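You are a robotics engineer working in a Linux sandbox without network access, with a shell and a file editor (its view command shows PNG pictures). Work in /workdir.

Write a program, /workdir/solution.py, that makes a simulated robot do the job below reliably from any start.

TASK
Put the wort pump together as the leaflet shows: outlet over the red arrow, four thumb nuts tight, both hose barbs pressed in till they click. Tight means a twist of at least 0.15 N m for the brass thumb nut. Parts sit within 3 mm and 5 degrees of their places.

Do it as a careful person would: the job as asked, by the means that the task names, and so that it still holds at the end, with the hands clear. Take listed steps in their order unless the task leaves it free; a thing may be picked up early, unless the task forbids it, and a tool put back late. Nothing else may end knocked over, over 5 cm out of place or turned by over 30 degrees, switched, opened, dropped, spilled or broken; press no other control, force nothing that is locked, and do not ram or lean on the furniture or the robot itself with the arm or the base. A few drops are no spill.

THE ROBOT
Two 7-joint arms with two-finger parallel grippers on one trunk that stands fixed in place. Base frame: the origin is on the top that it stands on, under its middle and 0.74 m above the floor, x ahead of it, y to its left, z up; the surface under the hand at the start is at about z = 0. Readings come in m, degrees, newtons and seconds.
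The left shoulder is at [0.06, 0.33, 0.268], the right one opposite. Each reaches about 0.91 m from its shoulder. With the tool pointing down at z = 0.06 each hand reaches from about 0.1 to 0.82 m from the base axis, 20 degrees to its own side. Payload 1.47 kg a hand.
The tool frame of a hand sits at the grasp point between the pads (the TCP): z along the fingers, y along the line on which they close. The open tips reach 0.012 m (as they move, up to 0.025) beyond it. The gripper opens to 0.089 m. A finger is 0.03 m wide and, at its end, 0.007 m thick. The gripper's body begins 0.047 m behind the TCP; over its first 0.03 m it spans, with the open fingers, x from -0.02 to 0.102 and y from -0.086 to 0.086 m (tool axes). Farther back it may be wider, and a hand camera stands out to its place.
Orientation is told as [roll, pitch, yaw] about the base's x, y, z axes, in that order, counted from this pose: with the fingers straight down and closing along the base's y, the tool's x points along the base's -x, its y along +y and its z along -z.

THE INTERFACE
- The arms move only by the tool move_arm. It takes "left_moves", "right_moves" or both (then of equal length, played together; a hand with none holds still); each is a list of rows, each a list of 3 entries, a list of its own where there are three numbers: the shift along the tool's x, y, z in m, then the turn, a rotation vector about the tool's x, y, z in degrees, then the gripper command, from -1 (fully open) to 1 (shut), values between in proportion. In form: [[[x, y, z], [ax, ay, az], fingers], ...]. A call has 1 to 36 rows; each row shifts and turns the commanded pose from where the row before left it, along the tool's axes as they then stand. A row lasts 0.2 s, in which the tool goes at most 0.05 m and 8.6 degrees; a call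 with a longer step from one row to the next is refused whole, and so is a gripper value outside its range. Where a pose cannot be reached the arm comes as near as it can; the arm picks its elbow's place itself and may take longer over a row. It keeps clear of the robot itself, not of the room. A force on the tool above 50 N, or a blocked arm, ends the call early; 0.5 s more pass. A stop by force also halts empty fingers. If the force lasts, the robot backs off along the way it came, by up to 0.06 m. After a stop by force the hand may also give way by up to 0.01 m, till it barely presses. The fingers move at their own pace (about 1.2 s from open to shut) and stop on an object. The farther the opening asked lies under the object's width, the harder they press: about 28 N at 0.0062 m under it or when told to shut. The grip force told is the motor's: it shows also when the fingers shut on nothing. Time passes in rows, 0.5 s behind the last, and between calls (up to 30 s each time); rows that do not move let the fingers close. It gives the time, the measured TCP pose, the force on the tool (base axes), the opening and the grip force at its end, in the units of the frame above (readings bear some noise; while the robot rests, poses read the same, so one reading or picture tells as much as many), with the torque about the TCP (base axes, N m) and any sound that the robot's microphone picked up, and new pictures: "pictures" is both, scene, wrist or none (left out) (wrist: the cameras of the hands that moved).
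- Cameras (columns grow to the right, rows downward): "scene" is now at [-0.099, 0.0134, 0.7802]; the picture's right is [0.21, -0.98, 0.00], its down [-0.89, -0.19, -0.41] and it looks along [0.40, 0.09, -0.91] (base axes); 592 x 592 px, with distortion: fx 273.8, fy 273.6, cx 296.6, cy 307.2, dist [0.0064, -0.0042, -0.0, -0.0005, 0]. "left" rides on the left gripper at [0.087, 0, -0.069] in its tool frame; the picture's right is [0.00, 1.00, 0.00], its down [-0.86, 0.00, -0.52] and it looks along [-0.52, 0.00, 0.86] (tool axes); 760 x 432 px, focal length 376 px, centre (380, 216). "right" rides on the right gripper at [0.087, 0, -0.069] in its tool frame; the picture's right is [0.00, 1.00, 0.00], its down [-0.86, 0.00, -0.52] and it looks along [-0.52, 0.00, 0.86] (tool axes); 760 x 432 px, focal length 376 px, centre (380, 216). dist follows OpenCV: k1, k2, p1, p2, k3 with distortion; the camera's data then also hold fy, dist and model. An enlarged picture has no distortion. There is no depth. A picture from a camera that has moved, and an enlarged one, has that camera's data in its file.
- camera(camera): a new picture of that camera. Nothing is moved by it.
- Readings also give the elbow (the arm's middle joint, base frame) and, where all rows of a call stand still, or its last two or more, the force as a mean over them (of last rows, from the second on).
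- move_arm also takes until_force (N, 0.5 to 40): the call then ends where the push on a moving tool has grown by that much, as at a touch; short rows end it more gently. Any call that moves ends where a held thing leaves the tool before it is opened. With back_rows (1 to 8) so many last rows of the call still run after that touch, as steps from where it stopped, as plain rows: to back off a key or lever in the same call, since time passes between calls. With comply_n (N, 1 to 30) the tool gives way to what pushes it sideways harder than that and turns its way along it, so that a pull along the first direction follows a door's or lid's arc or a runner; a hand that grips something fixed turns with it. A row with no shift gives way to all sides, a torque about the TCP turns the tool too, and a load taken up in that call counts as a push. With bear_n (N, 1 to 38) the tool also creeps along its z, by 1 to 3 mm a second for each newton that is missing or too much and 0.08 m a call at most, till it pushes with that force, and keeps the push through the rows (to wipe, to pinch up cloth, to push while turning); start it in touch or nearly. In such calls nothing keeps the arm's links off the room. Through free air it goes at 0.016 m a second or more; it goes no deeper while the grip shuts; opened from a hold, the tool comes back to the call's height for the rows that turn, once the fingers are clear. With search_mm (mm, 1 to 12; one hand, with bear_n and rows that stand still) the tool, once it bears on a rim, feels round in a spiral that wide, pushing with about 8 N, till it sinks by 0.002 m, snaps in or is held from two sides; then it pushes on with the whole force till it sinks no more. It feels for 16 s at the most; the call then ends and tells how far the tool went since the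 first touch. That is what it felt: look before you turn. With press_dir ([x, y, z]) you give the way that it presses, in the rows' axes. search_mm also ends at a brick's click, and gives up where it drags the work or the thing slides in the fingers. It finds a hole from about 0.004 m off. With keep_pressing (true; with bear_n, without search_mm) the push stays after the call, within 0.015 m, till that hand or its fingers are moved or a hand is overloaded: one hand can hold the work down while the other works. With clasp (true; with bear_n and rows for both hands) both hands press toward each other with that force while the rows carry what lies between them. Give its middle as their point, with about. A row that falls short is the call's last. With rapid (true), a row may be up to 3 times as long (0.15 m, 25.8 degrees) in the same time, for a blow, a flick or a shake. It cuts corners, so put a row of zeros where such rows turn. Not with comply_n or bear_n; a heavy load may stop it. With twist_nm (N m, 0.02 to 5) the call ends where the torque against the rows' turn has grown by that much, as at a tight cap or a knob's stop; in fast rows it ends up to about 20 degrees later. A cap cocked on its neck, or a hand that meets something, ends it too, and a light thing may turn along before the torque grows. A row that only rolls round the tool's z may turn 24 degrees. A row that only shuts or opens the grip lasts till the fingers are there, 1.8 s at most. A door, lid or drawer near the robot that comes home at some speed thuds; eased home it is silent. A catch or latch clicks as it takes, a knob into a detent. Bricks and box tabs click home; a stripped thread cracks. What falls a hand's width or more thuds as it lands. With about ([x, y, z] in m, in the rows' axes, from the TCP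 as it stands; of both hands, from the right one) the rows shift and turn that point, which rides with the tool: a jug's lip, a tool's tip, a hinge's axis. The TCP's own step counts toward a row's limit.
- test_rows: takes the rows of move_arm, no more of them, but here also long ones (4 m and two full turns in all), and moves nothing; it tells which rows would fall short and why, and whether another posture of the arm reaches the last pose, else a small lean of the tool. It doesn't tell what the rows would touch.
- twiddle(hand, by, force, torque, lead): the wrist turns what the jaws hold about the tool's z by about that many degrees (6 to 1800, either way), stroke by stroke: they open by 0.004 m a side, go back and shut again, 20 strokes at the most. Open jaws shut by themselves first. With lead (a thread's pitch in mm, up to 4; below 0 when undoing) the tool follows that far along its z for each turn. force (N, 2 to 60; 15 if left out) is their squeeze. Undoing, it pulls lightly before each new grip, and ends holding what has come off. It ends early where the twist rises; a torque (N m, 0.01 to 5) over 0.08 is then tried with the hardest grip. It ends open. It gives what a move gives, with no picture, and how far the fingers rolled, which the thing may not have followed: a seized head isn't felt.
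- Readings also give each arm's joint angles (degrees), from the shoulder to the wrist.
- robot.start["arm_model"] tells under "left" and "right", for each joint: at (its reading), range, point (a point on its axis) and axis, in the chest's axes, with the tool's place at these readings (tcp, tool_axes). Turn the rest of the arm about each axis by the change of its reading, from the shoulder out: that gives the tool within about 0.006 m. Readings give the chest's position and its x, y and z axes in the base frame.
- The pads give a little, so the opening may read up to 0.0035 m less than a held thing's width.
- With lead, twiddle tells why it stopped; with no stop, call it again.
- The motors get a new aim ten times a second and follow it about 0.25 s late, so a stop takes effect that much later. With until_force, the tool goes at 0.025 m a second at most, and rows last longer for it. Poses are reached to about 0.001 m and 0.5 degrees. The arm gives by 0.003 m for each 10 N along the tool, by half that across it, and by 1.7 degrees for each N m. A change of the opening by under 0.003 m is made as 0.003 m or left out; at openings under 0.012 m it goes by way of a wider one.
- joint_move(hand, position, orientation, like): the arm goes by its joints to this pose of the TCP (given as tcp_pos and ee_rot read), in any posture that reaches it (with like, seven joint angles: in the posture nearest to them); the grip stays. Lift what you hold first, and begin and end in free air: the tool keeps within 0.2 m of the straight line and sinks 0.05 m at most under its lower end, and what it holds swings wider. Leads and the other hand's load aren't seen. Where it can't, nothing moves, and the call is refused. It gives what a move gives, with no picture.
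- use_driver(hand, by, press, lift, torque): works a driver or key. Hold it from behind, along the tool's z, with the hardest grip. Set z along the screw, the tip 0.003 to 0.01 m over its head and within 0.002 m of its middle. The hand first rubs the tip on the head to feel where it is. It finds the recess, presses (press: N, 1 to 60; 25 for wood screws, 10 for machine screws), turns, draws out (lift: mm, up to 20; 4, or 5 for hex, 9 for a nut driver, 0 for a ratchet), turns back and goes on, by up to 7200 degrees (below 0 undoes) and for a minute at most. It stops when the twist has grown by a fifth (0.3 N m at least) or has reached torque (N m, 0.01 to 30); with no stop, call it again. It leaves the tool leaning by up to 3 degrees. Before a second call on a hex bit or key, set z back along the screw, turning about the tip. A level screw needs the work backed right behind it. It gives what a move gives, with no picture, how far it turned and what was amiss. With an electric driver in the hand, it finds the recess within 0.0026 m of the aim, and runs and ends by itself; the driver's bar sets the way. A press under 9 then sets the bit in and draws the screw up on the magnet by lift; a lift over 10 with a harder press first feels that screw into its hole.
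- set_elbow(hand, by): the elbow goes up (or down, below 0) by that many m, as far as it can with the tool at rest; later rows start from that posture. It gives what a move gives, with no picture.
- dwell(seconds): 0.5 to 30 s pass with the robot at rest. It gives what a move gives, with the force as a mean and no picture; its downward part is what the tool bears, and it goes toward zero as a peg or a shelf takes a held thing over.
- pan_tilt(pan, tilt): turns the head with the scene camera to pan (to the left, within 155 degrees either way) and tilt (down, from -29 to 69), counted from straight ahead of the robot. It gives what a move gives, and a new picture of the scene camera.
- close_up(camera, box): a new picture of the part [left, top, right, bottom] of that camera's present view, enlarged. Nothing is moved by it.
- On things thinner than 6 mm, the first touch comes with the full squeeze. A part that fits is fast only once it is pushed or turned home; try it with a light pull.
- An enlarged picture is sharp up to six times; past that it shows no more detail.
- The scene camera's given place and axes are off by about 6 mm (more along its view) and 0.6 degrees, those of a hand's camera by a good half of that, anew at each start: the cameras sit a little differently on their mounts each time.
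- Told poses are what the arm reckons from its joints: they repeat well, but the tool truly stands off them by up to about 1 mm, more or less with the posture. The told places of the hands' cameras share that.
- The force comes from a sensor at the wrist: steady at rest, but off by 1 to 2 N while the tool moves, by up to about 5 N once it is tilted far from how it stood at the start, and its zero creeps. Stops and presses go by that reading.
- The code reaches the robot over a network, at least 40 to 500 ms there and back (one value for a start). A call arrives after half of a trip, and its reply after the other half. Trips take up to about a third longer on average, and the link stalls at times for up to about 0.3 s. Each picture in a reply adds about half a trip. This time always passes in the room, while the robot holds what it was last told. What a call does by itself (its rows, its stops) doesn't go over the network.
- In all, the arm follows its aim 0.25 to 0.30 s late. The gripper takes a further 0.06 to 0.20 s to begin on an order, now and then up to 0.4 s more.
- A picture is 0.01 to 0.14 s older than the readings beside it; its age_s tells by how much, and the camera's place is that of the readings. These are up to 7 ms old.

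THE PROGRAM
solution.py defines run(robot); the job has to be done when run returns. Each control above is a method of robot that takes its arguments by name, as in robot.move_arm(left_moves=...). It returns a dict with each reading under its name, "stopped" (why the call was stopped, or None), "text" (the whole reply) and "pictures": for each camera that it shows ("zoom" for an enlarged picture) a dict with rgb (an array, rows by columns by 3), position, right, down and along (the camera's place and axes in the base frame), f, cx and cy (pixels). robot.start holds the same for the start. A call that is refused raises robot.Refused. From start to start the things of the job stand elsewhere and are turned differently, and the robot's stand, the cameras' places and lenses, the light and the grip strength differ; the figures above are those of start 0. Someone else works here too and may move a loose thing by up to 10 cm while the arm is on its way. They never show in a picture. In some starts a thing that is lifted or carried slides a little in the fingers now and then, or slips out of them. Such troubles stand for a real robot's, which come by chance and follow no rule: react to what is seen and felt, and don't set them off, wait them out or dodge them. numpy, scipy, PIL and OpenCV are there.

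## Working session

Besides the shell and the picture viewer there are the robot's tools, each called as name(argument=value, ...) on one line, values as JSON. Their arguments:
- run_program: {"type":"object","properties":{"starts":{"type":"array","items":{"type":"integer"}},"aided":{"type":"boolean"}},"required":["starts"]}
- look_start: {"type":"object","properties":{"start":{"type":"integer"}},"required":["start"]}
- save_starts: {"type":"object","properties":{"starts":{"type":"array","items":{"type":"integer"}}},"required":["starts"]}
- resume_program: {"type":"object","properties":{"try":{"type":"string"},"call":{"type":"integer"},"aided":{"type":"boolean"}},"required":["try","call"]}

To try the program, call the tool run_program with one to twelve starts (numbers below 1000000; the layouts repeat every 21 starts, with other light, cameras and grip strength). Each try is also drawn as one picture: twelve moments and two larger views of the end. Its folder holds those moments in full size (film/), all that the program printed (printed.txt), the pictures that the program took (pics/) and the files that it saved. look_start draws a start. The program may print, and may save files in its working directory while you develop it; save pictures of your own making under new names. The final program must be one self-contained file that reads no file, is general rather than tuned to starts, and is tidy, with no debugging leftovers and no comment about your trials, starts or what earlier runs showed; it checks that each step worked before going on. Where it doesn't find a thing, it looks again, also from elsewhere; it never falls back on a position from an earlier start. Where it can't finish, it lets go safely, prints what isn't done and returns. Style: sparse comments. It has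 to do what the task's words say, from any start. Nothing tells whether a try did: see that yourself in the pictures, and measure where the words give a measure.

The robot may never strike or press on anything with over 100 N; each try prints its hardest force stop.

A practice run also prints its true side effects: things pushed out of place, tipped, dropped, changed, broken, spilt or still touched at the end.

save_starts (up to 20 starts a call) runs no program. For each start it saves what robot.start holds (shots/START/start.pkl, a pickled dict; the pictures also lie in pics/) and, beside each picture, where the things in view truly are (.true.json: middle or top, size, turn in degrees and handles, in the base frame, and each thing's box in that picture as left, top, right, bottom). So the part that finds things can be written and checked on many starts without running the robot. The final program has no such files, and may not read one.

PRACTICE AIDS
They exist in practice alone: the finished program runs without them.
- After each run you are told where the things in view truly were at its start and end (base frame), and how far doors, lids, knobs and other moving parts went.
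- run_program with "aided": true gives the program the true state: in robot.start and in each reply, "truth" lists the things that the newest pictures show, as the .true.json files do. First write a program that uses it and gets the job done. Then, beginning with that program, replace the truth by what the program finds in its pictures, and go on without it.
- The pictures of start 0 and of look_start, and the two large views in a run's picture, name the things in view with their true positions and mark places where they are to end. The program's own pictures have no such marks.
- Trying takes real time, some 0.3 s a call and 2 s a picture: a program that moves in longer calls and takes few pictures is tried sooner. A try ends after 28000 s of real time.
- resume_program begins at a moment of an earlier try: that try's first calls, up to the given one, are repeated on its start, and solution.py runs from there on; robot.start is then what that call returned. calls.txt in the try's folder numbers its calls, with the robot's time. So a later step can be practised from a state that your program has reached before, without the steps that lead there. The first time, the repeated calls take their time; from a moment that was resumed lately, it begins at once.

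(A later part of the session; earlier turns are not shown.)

```bash
cd /workdir; ls; wc -l src/*.py
```

```text
build.py
exp
mont.py
o.sh
pics
runs
shots
solution.py
src
src_ctx4
start0
tr.py
   146 src/10_kin.py
   232 src/20_shapes.py
   172 src/30_space.py
   224 src/40_vision.py
   234 src/45_detect.py
   372 src/50_rig.py
   313 src/60_world.py
   285 src/70_plan.py
   145 src/80_handle.py
   401 src/90_job.py
  2524 total
```

```bash
cd /workdir; cat src/70_plan.py
```

```text
# ---------------------------------------------------------------- choosing a grasp

# kind: width where it is gripped, height of the finger tips on it, least and most height from which it is let go
GRIPS = {
    "housing": (0.058, 0.030, 0.0, 0.0),
    "shaft": (0.008, 0.040, 0.005, 0.006),
    "washer": (0.022, 0.0003, 0.0, 0.038),
    "impeller": (0.040, 0.0095, 0.0, 0.03),
    "seal": (0.0087, 0.0022, 0.0, 0.0065),
    "sleeve": (0.014, 0.004, 0.0, 0.018),
    "cover": (0.024, 0.011, 0.0, 0.0),
    "nut": (0.0224, 0.005, 0.0, 0.001),
    "red barb": (0.022, 0.0135, 0.0, 0.005),
    "blue barb": (0.022, 0.0135, 0.0, 0.005),
}
PAD = 0.015
SEAL_WALL, SHAFT_TIP, STUD_TIP = 0.0246, 0.117, 0.131
PICK_BACK, SEAT_RISE = 0.05, 0.075
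PICK_PLAY, SEAT_PLAY = 0.010, 0.005
NUT_OPEN, NUT_TIPS = 0.031, 0.127
NIP_OPEN, NIP_TIPS = 0.02, 0.1128


@dataclass
class Hold:
    """How a part sits in the jaws: its frame in the tool's."""
    T: np.ndarray
    width: float
    cost: float = 0.0
    failures: int = 0

    @property
    def lean(self):
        return float(np.degrees(np.arccos(np.clip(-self.T[2, 2], -1, 1))))


@dataclass
class Way:
    """A way for a hand to come down on a part, or with one."""
    hand: Hand
    hold: Hold
    tool: np.ndarray
    postures: np.ndarray
    merit: float
    drop: float = 0.0


def tool_over(yaw, lean, width, beside, height):
    """A tool frame whose pads have their lowest corner at this height and this far beside the z axis."""
    R, side = tool_axes(yaw, lean), 1 if lean >= 0 else -1
    return frame(R, yawed(yaw) @ (side * beside, 0, height) - R @ (-side * PAD, 0, tip_reach(width)))


def upright_holds(part):
    """Holds from the part's top, with the finger tips as low as its thin rim needs and the ground allows."""
    width, tips = GRIPS[part.kind][:2]
    thin = part.kind in ("washer", "impeller")
    on_pedestal = part.kind == "washer" and abs(part.T[2, 3] - LOOKS["washer"][3]) < 0.002
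    ground = -0.005 if on_pedestal else 0.0003 if part.kind == "washer" else 0.0018
    yaws = {"housing": (0, 15, -15, 180, 165, 195), "cover": (0, 22, 45, 68)}.get(part.kind, (0,))
    leaning = [(lean, max(PAD - 0.0004 * abs(lean), 0.004) * np.cos(np.radians(lean)), 0.012 * abs(lean))
               for lean in (0, 12, -12, 25, -25, 40, 47, 55, 70)]
    for lean, beside, cost in leaning + [(0, PAD + side, 0.35) for side in (0.009, -0.009) if width < 0.03]:
        beside = min(beside, 0.006) if thin and lean else beside
        corner = tips - thin * beside * np.tan(np.radians(abs(lean)))
        cost += 150 * max(ground - corner, 0) * (part.kind == "washer")
        for yaw in yaws:
            tool = tool_over(yaw, lean, width, beside, max(corner, ground))
            if part.kind != "seal":
                yield Hold(inverse(tool), width, cost)
            elif cost == 0:
                yield from (Hold(inverse(shifted(tool, (0, side, 0))), width) for side in (SEAL_WALL, -SEAL_WALL))


def lying_holds(part):
    """Holds across a part that lies on its side, and from end to end."""
    width, tips = GRIPS[part.kind][:2]
    radius, length = LOOKS[part.kind][4], part.shape.height
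    rest = frame(ON_SIDE, radius * UP)
    for yaw, lean, cost in [(0, a, 0.008 * abs(a - 55)) for a in (55, 45, 65, 30, 15, 0, -12)] + [
            (180, a, 0.46 + 0.02 * abs(a)) for a in (0, -12, 15, 30, 50)]:
        slope = np.radians(abs(lean) + 0.01)
        gentle = min(2 * PAD * np.cos(slope), (radius - 0.002) / np.tan(slope))
        toward_foot = gentle if (yaw == 0) == (lean >= 0) else (radius - 0.002) * np.tan(slope)
        for slide in (0, 0.004, -0.01):
            tool = shifted(tool_over(yaw, lean, width, 0, 0.002), (tips + slide + toward_foot, 0, 0))
            yield Hold(inverse(tool) @ rest, width, cost + 30 * abs(slide))
    for yaw in (90, -90):
        for lean, beside in [(a, PAD - 0.00028 * abs(a)) for a in (0, -12, 15, 30, 50)] + [(0, 0.004), (0, 0.026)]:
            tool = shifted(tool_over(yaw, lean, length, beside, 0.002), (length / 2, 0, 0))
            yield Hold(inverse(tool) @ rest, length, 0.8 + 0.2 * (beside != PAD))


def slanting_holds(part):
    """Holds across a round part, from whatever side of it is up."""
    width, tips = GRIPS[part.kind][:2]
    grip = UP * (part.shape.height / 2 if part.kind == "shaft" else tips + 0.005)
    for lean in [a for a in range(-165, 181, 15) if abs(abs(a) - part.tilt) < 62]:
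        R = tool_axes(0, lean)
        for beside in (0, 0.009, -0.009):
            tool = frame(R, grip - R @ (beside, 0, tip_reach(width) - 0.005))
            yield Hold(inverse(tool), width, 0.6 + 0.004 * abs(abs(lean) - part.tilt) + 10 * abs(beside))


def holds_on(part):
    if part.tilt < 20 or part.kind in ("housing", "cover", "seal", "washer"):
        return list(upright_holds(part))
    if abs(part.tilt - 90) < 8 and LOOKS[part.kind][4]:
        return list(lying_holds(part))
    return list(slanting_holds(part)) + list(upright_holds(part)) * (part.tilt < 90)


def spins(kind, T):
    """Frames in which a part looks and rests just as in this one, for jaws that close about level."""
    shape = SHAPES[kind]
    slanted = abs(T[2, 2]) < 0.85 and not shape.symmetry
    frames = [T @ frame(yawed(a)) for a in range(0, 360, 180 if slanted else shape.symmetry or 15)]
    return frames + [F @ frame(turn((1, 0, 0), 180), UP * shape.height) for F in frames if slanted and kind in REVERSIBLE]


class Planner(World):
    def lift_for(self, part, hold):
        """How far a part has to rise to come free."""
        if part.bottom > 0.05:
            return max(STUD_TIP + 0.004 - part.bottom, 0.018)
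        if part.tilt < 20 and part.kind == "shaft":
            return 0.03
        return 0.006 if part.tilt < 20 and hold.lean > 30 else 0.018

    def ways_to_take(self, hand, part, hold):
        """Ways to take the part with this hold, the best first."""
        tools, lift = np.array([T @ inverse(hold.T) for T in spins(part.kind, part.T)]), self.lift_for(part, hold)
        balls = hand_balls(hold.width + PICK_PLAY, hold.width)
        merits, postures = self.reach(hand, tools, balls, lift, PICK_BACK, part)
        way_out = part.middle + lift * UP - PICK_BACK * np.array([0, 0.4, 0.7, 1])[:, None] * tools[:, None, :3, 2]
        room = gap_to_solids(way_out.reshape(-1, 1, 3), np.array([part.shape.radius]), self.around(part)).reshape(-1, 4)
        merits -= 0.6 * (room.min(1) < np.minimum(room[:, 0], 0) - 0.001) + 9 * (tools[:, 2, 2] > -0.2)
        return [Way(hand, hold, tools[k], postures[k], merits[k] - hold.cost)
                for k in np.argsort(-merits) if merits[k] > -5]

    def takes(self, part):
        """Each hand's best few ways to take a part, whatever is to become of it."""
        best = []
        for hand in self.hands:
            ways = [way for hold in holds_on(part) for way in self.ways_to_take(hand, part, hold)[:1]]
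            best += sorted(ways, key=lambda way: -way.merit)[:3 if part.tilt < 100 else None]
        return best

    def ways_to_put(self, hand, kind, hold, place, least, most):
        """Ways to bring a part with this hold as near above a place as the fingers can go, within these heights."""
        balls = hand_balls(hold.width + SEAT_PLAY, hold.width)
        tools = np.array([shifted(T @ inverse(hold.T), least * UP) for T in spins(kind, place)])
        drops, solids = np.full(len(tools), least), self.solids() + [TABLE]
        while True:
            lacking = 0.0008 - gap_to_solids(placed_balls(tools, balls), balls[:, 3], solids)
            rise = np.minimum(np.maximum(lacking, 0.0005) * (lacking > 0), most - drops)
            if rise.max() < 1e-6:
                break
            tools[:, 2, 3] += rise
            drops += rise
        merits, postures = self.reach(hand, tools, balls, SEAT_RISE - drops.min())
        merits -= 25 * (drops - drops.min())
        return [Way(hand, hold, tools[k], postures[k], merits[k], drops[k])
                for k in np.argsort(-merits) if np.isfinite(merits[k])]

    def ways_to_seat(self, hand, kind, hold, seat):
        width, _, least, most = GRIPS[kind]
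        if hold.width != width or hold.lean > 95:
            return []
        most = min(most, SHAFT_TIP - 0.0015 - seat[2, 3]) if kind == "washer" else most
        return self.ways_to_put(hand, kind, hold, self.motor.T @ seat, least, most)

    def direct_plan(self, part, seat, known):
        """The best way to take a part so that the same hand can seat it; known keeps the ways to seat it."""
        best = None
        for hold in sorted(holds_on(part), key=lambda hold: hold.cost):
            for hand in self.hands if best is None or best.merit < 1.7 - hold.cost else []:
                key = hand.name, hold.T.round(4).tobytes()
                ways = self.ways_to_take(hand, part, hold) if known.get(key, True) else []
                if ways and key not in known:
                    with self.without(part):
                        known[key] = self.ways_to_seat(hand, part.kind, hold, seat)
                if ways and known[key]:
                    ways[0].merit += known[key][0].merit - 0.15 * (not hand.calibrated)
                    best = ways[0] if best is None or ways[0].merit > best.merit else best
        return best

    def free_spots(self, part):
        """Places on the bench with room for the part, well apart, the handiest for both arms first."""
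        spots = self.spots[~self.unseen] * (1, 1, 0)
        room = gap_to_solids(spots[:, None] + 0.01 * UP, np.zeros(1), self.solids())
        reaches = np.array([np.linalg.norm(spots - hand.arm.base, axis=1) for hand in self.hands])
        inner = np.abs(apply(inverse(self.bench), spots)[:, :2] + (BENCH[0] / 2, 0)) < np.array(BENCH) / 2 - 0.08
        merit = (3 * np.minimum(room, 0.08) - np.abs(reaches - 0.45).max(0)
                 - 0.5 * np.linalg.norm(spots - self.motor.T[:3, 3], axis=1))
        chosen = []
        for k in np.argsort(-merit):
            if (len(chosen) < 12 and inner[k].all() and room[k] > 1.8 * part.shape.radius + 0.02
                    and all(np.linalg.norm(spots[k] - spot) > 0.07 for spot in chosen)):
                chosen.append(spots[k])
        return chosen

    def layovers(self, part, spot):
        """Frames in which the part can be set down on a spot. One that is upside down is laid on its side first."""
        R, yaws = np.eye(3), part.shape.symmetry
        if part.kind == "shaft" or "barb" in part.kind or part.tilt > 75 and part.kind in ("nut", "sleeve"):
            R, yaws = ON_SIDE, 360
        elif part.kind == "impeller" and part.tilt > 100:
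            R, yaws = turn((0, 1, 0), 70), 360
        middle = spot - UP * Part(part.kind, posed(part.kind, R, np.zeros(3))).bottom
        return [posed(part.kind, yawed(yaw) @ R, middle) for yaw in range(0, max(yaws, 1), 45)]

    def relay_plan(self, part, seat, known):
        """A way to take a part, and a place to set it down from which it can be seated."""
        takes, best = self.takes(part), None
        with self.without(part):
            for tried, spot in enumerate(self.free_spots(part) if takes else []):
                for place in self.layovers(part, spot):
                    puts = [(way.merit + put.merit, way) for way in takes
                            for put in self.ways_to_put(way.hand, part.kind, way.hold, place, 0.0, 0.006)[:1]]
                    onward = self.direct_plan(Part(part.kind, place), seat, known) if puts else None
                    if onward:
                        merit, way = max(puts, key=lambda put: put[0])
                        if best is None or merit + onward.merit > best[0]:
                            best = merit + onward.merit, way, place
                if best and tried:
                    break
        return best and best[1:]

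    def clearing_plan(self, part):
        """A loose part that keeps the hands from this one, and a way to take it."""
        others = [other for other in self.parts if other.seat is None and other not in (part, self.board)]
        for other in sorted(others, key=lambda other: np.linalg.norm(other.middle - part.middle))[:3]:
            with self.without(other):
                freed = self.takes(part)
            ways = self.takes(other) if freed else []
            if ways:
                return other, max(ways, key=lambda way: way.merit)
        return None

    def ways_from_above(self, hand, point, balls):
        """Ways to bring the upright tool down to a point."""
        tools = [frame(tool_axes(yaw), point) for yaw in range(0, 360, 15)]
        merits, postures = self.reach(hand, tools, balls, SEAT_RISE)
        return [Way(hand, None, tools[k], postures[k], merits[k] - 0.3 * (not hand.calibrated))
                for k in np.flatnonzero(np.isfinite(merits))]

    def screwing_plan(self, nut):
        """The way to a nut from which the hand can roll farthest, with the postures of that roll, 12 degrees apart."""
        balls = hand_balls(NUT_OPEN, GRIPS["nut"][0])
        balls[:3, 3] += 0.008
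        point = apply(self.motor.T, (*nut.seat[:2, 3], NUT_TIPS + tip_reach(GRIPS["nut"][0])))
        options, solids = [], self.solids() + [TABLE]
        for hand in self.hands:
            ways = self.ways_from_above(hand, point, balls)
            sweep, free = [np.array([way.postures[1] for way in ways])], []
            for roll in range(12, 265, 12) if ways else ():
                q, reached = hand.arm.solve(np.array([way.tool for way in ways]) @ frame(yawed(roll)), sweep[-1])
                links, fingers, slack = self.leeway(hand, q, balls, solids)
                sweep.append(q)
                free.append(reached & (links > 0.015) & (fingers > 0) & (slack > 10))
            for k, way in enumerate(ways):
                steps = np.cumprod(np.array(free)[:, k]).sum() // 2 * 2
                way.postures = np.vstack([way.postures[0], np.array(sweep)[:steps + 1, k]])
                options += [(way.merit + 0.06 * steps, way, 12 * steps)] * int(steps >= 4)
        if not options:
            raise Setback("no room to turn the nut")
        return max(options, key=lambda option: option[0])[1:]

    def nipping_plan(self, lean):
        """The way to the shaft's tip on which the jaws close along its lean."""
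        point = apply(self.motor.T, (0, 0, NIP_TIPS + tip_reach(GRIPS["shaft"][0])))
        ways = [way for hand in self.hands for way in self.ways_from_above(hand, point, hand_balls(NIP_OPEN, 0.008))]
        if not ways:
            raise Setback("no way to the shaft's tip")
        return max(ways, key=lambda way: way.merit + abs(way.tool[:3, 1] @ unit(lean)))

    def pressing_plan(self, barb):
        point = apply(barb.T, (0, 0, barb.shape.height + 0.005 + tip_reach(0)))
        ways = [way for hand in self.hands for way in self.ways_from_above(hand, point, hand_balls(0))]
        if not ways:
            raise Setback(f"no way to press on the {barb.kind}")
        return max(ways, key=lambda way: way.merit)
```

```bash
cd /workdir; cat src/90_job.py
```

```text
# ---------------------------------------------------------------- the job

@dataclass
class Step:
    """A part, its seat on the motor, and the heights above that where it meets its guide and where it comes to rest."""
    kind: str
    seat_mm: tuple
    entry: float
    proud: float = 0.0
    part: Part = None
    turned: float = 0.0
    clicks: int = 0

    @property
    def rest(self):
        return frame(p=np.array(self.seat_mm) / 1000 + self.proud * UP)


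def leaflet_steps():
    return [Step("housing", (0, 0, 66), 0.043), Step("shaft", (0, 0, 69), 0.012), Step("washer", (0, 0, 78), 0.039),
            Step("impeller", (0, 0, 83), 0.034), Step("washer", (0, 0, 106), 0.011), Step("seal", (0, 0, 106), 0.006),
            *(Step("sleeve", (x, y, 94), 0.037) for x, y in STUDS_MM), Step("cover", (0, 0, 112), 0.019),
            *(Step("nut", (x, y, 120), 0.011, 0.006) for x, y in STUDS_MM),
            Step("blue barb", (0, 0, 128), 0.012, 0.0015), Step("red barb", (62, 0, 104), 0.012, 0.0015)]


TRIES = 14
NUT_PITCH, NUT_TWIST = 0.001, 0.245
BARB_PUSHES = (24, 33)
SHAFT_LEAN = 0.0012


class Job(Handler):
    def __init__(self, robot):
        super().__init__(robot)
        self.steps = leaflet_steps()

    def persist(self, action, *arguments):
        """Try an action till it works, choosing the arms' ways more freely each time."""
        for tried in range(TRIES):
            self.variety = min(0.04 * tried, 0.3)
            try:
                return action(*arguments)
            except Exception as why:
                dbg("SETBACK", why, "" if isinstance(why, Setback) else _tb.format_exc())
                if tried == TRIES - 1:
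                    raise
                print(f"Trying again: {why}.")

    def do(self, step):
        self.dead_ends, step.clicks = [], self.clicks
        self.persist(self.advance, step)

    def advance(self, step):
        if self.stale:
            self.resurvey()
        if step.part is None:
            self.mount(step)
        if step.turned < 500:
            self.confirm(step)
        if step.kind == "nut":
            self.tighten(step)
        elif step.proud:
            self.press_home(step)

    # ---- bringing a part to its seat

    def mount(self, step):
        hand = self.holder(step)
        if not hand and step.kind == "cover":
            self.straighten_shaft()
        hand = hand or self.fetch(step.kind, step.rest)
        try:
            self.insert(hand, step)
            self.deliver(step, self.let_go(hand, self.motor.T @ step.rest))
        except Setback:
            near = self.astray.get(step.kind, (np.zeros(3),))[0]
            if not hand.load and np.linalg.norm((near - (self.motor.T @ step.rest)[:3, 3])[:2]) < 0.02:
                self.deliver(step, Part(step.kind, self.motor.T @ step.rest))
            raise

    def deliver(self, step, part):
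        step.part, part.seat = part, step.rest
        self.parts.append(part)

    def holder(self, step):
        """The hand that holds a part which it can seat, if there is one. Any other load is put aside."""
        for hand in [hand for hand in self.hands if hand.load]:
            self.check_load(hand)
            if (hand.load.kind == step.kind and hand.hold.failures < 2
                    and self.ways_to_seat(hand, step.kind, hand.hold, step.rest)):
                return hand
            self.put_aside(hand)
        return None

    def fetch(self, kind, seat):
        """Get a part of this kind into a hand that can seat it."""
        for _ in range(5):
            self.search(kind)
            parts, known = self.loose(kind)[:self.wanted(kind)], {}
            parts = [part for part in parts if part.bottom > 0.05 and self.variety < 0.25] or parts
            plans = [(way, part, None) for part in parts for way in [self.direct_plan(part, seat, known)] if way]
            for part in parts:
                plan = None if plans else self.relay_plan(part, seat, known)
                plans += [(plan[0], part, plan[1])] if plan else []
            if not plans:
                self.make_room(parts)
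                continue
            way, part, layover = max(plans, key=lambda plan: plan[0].merit)
            dbg("plan", kind, part.middle.round(3), round(part.tilt), way.hand.name, "lean", round(way.hold.lean), "merit", round(way.merit, 2), layover is not None)
            if not way.hand.calibrated:
                self.calibrate(way.hand)
                continue
            self.take(part, way)
            if layover is None:
                return way.hand
            self.set_down(way.hand, [layover])
        raise Setback(f"the {kind} could not be brought to the pump")

    def make_room(self, parts):
        """Where there is no way to take any of these parts: make sure how they lie, else move a neighbour aside."""
        for part in parts:
            if not part.located:
                part.doubtful = True
                return
        for part in parts:
            neighbour, way = self.clearing_plan(part) or (None, None)
            if way and not way.hand.calibrated:
                return self.calibrate(way.hand)
            if way:
                self.take(neighbour, way)
                return self.put_aside(way.hand)
            part.doubtful = True
        raise Setback(f"no way to take the {parts[0].kind}")

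    def hover(self, hand, step):
        """Bring the held part over its seat, and measure how it is held."""
        for _ in range(3):
            ways = self.ways_to_seat(hand, step.kind, hand.hold, step.rest)
            if not ways:
                break
            self.travel(hand, ways[0].postures[0], ways[0].postures[1:])
            if not self.measure_load(hand):
                return ways[0]
        hand.hold.failures += 1
        raise Setback(f"no way to seat the {step.kind} as it is held")

    def insert(self, hand, step):
        way, entry = self.hover(hand, step), step.entry - step.proud
        height = hand.aim[2, 3]
        try:
            if not self.pump_in_view(hand):
                self.glide(hand, shifted(way.tool, (entry + 0.012 - way.drop) * UP), 0.005)
            if self.pump_in_view(hand):
                self.sight_pump(hand)
            place = self.motor.T @ step.rest
            if step.kind in ("washer", "impeller"):
                place = shifted(place, self.shaft_lean(hand))
            tool = nearest_turn(step.kind, place, hand.hold, self.pose(hand))
            self.glide(hand, shifted(tool, (entry + 0.004) * UP), 0.005)
            self.lower(hand, tool, way.drop, entry)
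        except Setback:
            self.withdraw(hand, height)
            raise

    def shaft_in(self, view):
        """How well the tip of the shaft shows in a view, and how far it stands off the pump's axis."""
        shaft = next(part for part in self.fitted if part.kind == "shaft")
        view = view.behind(self.around(shaft))
        match, T = align(view, shaft.shape, shaft.T, 0.003)
        share, T = fit(view, shaft.shape, T, (0.002, 0.002, 0, 0, 0, 0), reach=0.0008)
        dbg("shaft", round(match, 2), round(share, 2), ((T - shaft.T)[:3, 3] * 1000).round(2))
        keep(view, shaft.shape, T, "shaft")
        return share > 0.4, (T - shaft.T)[:3, 3] * (share > 0.4)

    def shaft_lean(self, hand):
        view = self.look(hand, apply(self.motor.T, (0, 0, 0.11)), 0.04)
        return self.shaft_in(view.behind(self.load_solids(hand, 0.001)))[1]

    def straighten_shaft(self):
        """The cover's socket only finds a shaft that stands about straight, so nip its tip if it leans."""
        for _ in range(2):
            hand = self.face_pump(self.motor)
            self.sight_pump(hand)
            lean = self.shaft_lean(hand)
            if np.linalg.norm(lean) < SHAFT_LEAN:
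                return
            way = self.nipping_plan(lean)
            with self.down_at(way, NIP_OPEN) as tool:
                self.glide(way.hand, tool, 0.004, touch=0.002)
                self.line(way.hand, opening=0)

    def lower(self, hand, tool, drop, entry):
        """Bring the part down to within drop of its seat, feeling for the way wherever it catches."""
        kind, goal = hand.load.kind, shifted(tool, (drop - 0.001 if drop else -0.002) * UP)
        enough = np.clip(entry - drop - 0.0006, -0.0002, 0.005 if entry > 0.03 else 0.0024)
        misses, before = 0, np.inf

        def gap():
            self.check_load(hand)
            dbg("lowered", kind, ((self.pose(hand) - tool)[:3, 3] * 1000).round(1), "drop", round(drop, 4))
            return self.pose(hand)[2, 3] - tool[2, 3] - drop

        while misses < 3:
            self.line(hand, goal, step=0.003, until_force=6)
            left = gap()
            if left > max(enough, before - 0.001):
                self.line(hand, bear_n=6 if "barb" in kind else 9, search_mm=3, press_dir=(-tool[2, :3]).tolist())
                before, left = left, gap()
                goal[:2, 3] = self.pose(hand)[:2, 3]
                if left > max(enough, before - 0.0015):
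                    misses, goal[:2, 3] = misses + 1, tool[:2, 3] + self.random.normal(0, 0.0005, 2)
                    self.line(hand, shifted(hand.aim, 0.003 * UP))
                    self.line(hand, frame(goal[:3, :3], (*goal[:2, 3], hand.aim[2, 3])), step=0.001, until_force=6)
                elif drop and left < -0.002:
                    self.line(hand, goal, step=0.003)
            if left < enough:
                return
            before = left
        raise Setback(f"the {kind} does not go down to its seat")

    def withdraw(self, hand, height):
        """Lift the part off the pump again; where it sticks, leave it there to be taken anew."""
        if not hand.load:
            self.line(hand, opening=self.width(hand) + SEAT_PLAY)
        stopped = self.line(hand, shifted(hand.aim, (height - hand.aim[2, 3]) * UP), step=0.005, until_force=12)["stopped"]
        self.check_load(hand)
        if hand.load:
            hand.hold.failures += not self.stale
        if hand.load and stopped:
            self.parts.append(self.let_go(hand, self.pose(hand) @ hand.hold.T))
            self.parts[-1].doubtful = True

    def face_pump(self, part, anew=False):
        """A hand whose camera looks at the pump, and at this part of it."""
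        hand = min(self.hands, key=lambda hand: np.linalg.norm(hand.aim[:3, 3] - part.middle))
        if not anew and hand.calibrated and self.pump_in_view(hand) and hand.aim[2, 3] < 0.3:
            return hand
        hand = self.face(apply(self.motor.T, (0, 0, 0.11)), 0.17, (10, 25), part.halo())
        if not hand:
            raise Setback("no camera can look at the pump")
        return hand

    def shows_seated(self, hand, step):
        part = step.part
        view = self.look(hand, apply(self.motor.T, (0, 0, 0.11)), 0.14)
        try:
            self.move_motor(self.match_pump(view, self.doubt))
        except Setback:
            return False
        if part.kind == "impeller":
            orange = colour_masks(view)["orange"][0][silhouette(view, part.solids())]
            return orange.any() and orange.mean() > 0.25 and self.shaft_in(view)[0]
        view = view.behind(self.around(part))
        heights = np.arange(0, step.entry + 0.004, 0.002)
        matches = [align(view, part.shape, shifted(part.T, z * UP), 0)[0] for z in heights]
        dbg("confirm", step.kind, np.round(matches, 2).tolist())
        keep(view, part.shape, part.T, "confirm")
        return max(matches[:2]) > max(0.4, 0.96 * max(matches))

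    def confirm(self, step):
        """Make sure by pictures that the part is on its seat. If it is not, it counts as loose again."""
        part = step.part
        if not any(self.shows_seated(self.face_pump(part, anew), step) for anew in (False, True)):
            found, seat = self.locate(part), self.motor.T @ step.rest
            off = apply(inverse(seat), part.middle) - part.shape.middle
            askew = angle_between(part.T, seat) if part.shape.symmetry == 360 else part.tilt
            if not found or np.hypot(*off[:2]) > 0.003 or not -0.002 - step.proud < off[2] < 0.0025 or askew > 5:
                step.part = part.seat = None
                if not found:
                    self.miss(part)
                raise Setback(f"the {step.kind} is not on its seat")
            part.T = seat
        self.stale = False

    # ---- fastening

    @contextmanager
    def down_at(self, way, opening):
        """Go to just above the way's end, give that end as the hand reckons it from there, and leave it afterwards."""
        hand, end = way.hand, apply(inverse(self.motor.T), way.tool[:3, 3])
        if not hand.calibrated:
            self.calibrate(hand)
        self.line(hand, opening=opening)
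        self.travel(hand, way.postures[0], way.postures[1:])
        self.sight_pump(hand)
        tool = frame(way.tool[:3, :3], apply(self.motor.T, end))
        self.line(hand, shifted(tool, 0.025 * UP))
        try:
            yield tool
        finally:
            self.line(hand, opening=opening)
            self.rise(hand)

    def seated(self, step):
        step.proud = 0.0
        step.part.seat = step.rest
        self.move_motor(self.motor.T)

    def tighten(self, step):
        way, span = self.screwing_plan(step.part)
        dbg("screw", way.hand.name, span, round(way.merit, 2), way.postures[1].round(), way.postures[-1].round())
        with self.down_at(way, NUT_OPEN) as tool:
            self.glide(way.hand, tool, 0.004)
            self.screw(way.hand, step, span)
        self.seated(step)

    def roll(self, hand, by, pace, **options):
        """Turn the held nut, following its thread."""
        count, lead = int(np.ceil(by / pace)), 1.3 * NUT_PITCH / 360
        rows = [[[0, 0, lead * by / count], [0, 0, by / count], 1]] * count
        return self.play(hand, rows, hand.aim @ frame(yawed(by), (0, 0, lead * by)), **options)

    def can_roll(self, hand, by):
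        rows = [[[0, 0, 0], [0, 0, 24], grip_for(hand.opening)]] * int(by // 24)
        return "fall short" not in self.call("test_rows", **{hand.name + "_moves": rows})["text"]

    def regrip(self, hand, home, rolled):
        """Open, roll back to the start of the stroke, and shut again."""
        back, count = (inverse(hand.aim) @ home)[:3, 3], int(abs(rolled) // 24.01) + 1
        still, opened = [0, 0, 0], grip_for(NUT_OPEN)
        rows = [[(yawed(rolled * i / count) @ back / count).tolist(), [0, 0, -rolled / count], opened]
                for i in range(count)]
        self.play(hand, [[still, still, opened], *rows, [still, still, 1]], home)

    def screw(self, hand, step, span):
        """Turn the nut stroke by stroke: fast till it is nearly down, slowly till it is snug, then bit by bit."""
        while span > 48 and not self.can_roll(hand, span):
            span -= 48
        home, thread = hand.aim, 360 * step.proud / NUT_PITCH
        rolled, snug, nudges, at_rest = 0.0, False, 0, [self.read(hand, "wrist_torque")[2]]
        self.line(hand, opening=0)
        while step.turned < thread + 800:
            if rolled > span - 6:
                self.regrip(hand, home, rolled)
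                rolled = 0.0
                at_rest.append(self.read(hand, "wrist_torque")[2])
            if not self.holds(hand, GRIPS["nut"][0]):
                raise Setback("the jaws did not close on the nut")
            free = thread - 100 - step.turned
            if snug:
                self.roll(hand, 6, 6)
            else:
                by, pace = (min(span - rolled, free), 24) if free > 12 else (span - rolled, 8)
                snug = bool(self.roll(hand, by, pace, twist_nm=0.12)["stopped"])
            now = wrap(heading((inverse(home) @ hand.aim)[:3, 0]) - span / 2) + span / 2
            step.turned, rolled = step.turned + now - rolled, min(now, span)
            twist = self.read(hand, "wrist_torque")[2] - np.median(at_rest)
            dbg("stroke", round(step.turned), snug, self.read(hand, "wrist_force"), round(twist, 2))
            if SHORT: return
            nudges = (nudges + 1) * snug
            if twist > NUT_TWIST and step.turned < thread - 500:
                raise Setback("the nut sticks before it is down")
            if twist > NUT_TWIST:
                return
            snug = snug and (nudges < 8 or twist > 0.08)
        raise Setback("the nut turns without getting tight")

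    def press_home(self, step):
        """Push the barb in with the shut fingers till it clicks."""
        way = self.pressing_plan(step.part)
        hand = way.hand
        with self.down_at(way, 0) as tool:
            self.line(hand, shifted(tool, 0.012 * UP))
            if not self.line(hand, shifted(tool, -0.012 * UP), step=0.003, until_force=4)["stopped"]:
                raise Setback(f"the {step.kind} is not there to be pressed")
            for force in BARB_PUSHES:
                self.play(hand, [[[0, 0, 0], [0, 0, 0], 1]] * 6, hand.aim, bear_n=force)
                dbg("press", force, ((self.pose(hand) - tool)[:3, 3] * 1000).round(1), self.clicks - step.clicks)
                if self.clicks > step.clicks:
                    break
            else:
                raise Setback(f"the {step.kind} did not click")
        self.line(hand, opening=NUT_OPEN)
        self.seated(step)

    def stand_down(self):
        for hand in self.hands:
            if hand.load:
                self.put_aside(hand)
            self.park(hand)


def run(robot):
    job = Job(robot)
    undone = list(job.steps)
    try:
        job.persist(job.survey)
        while undone:
            job.do(undone[0])
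            undone.pop(0)
    except Exception as why:
        print(f"Giving up: {why}. Not done: {', '.join(step.kind for step in undone)}.")
    try:
        job.persist(job.stand_down)
    except Exception as why:
        print(f"The arms could not be put away: {why}.")
    if not undone:
        print("The pump is assembled.")
```

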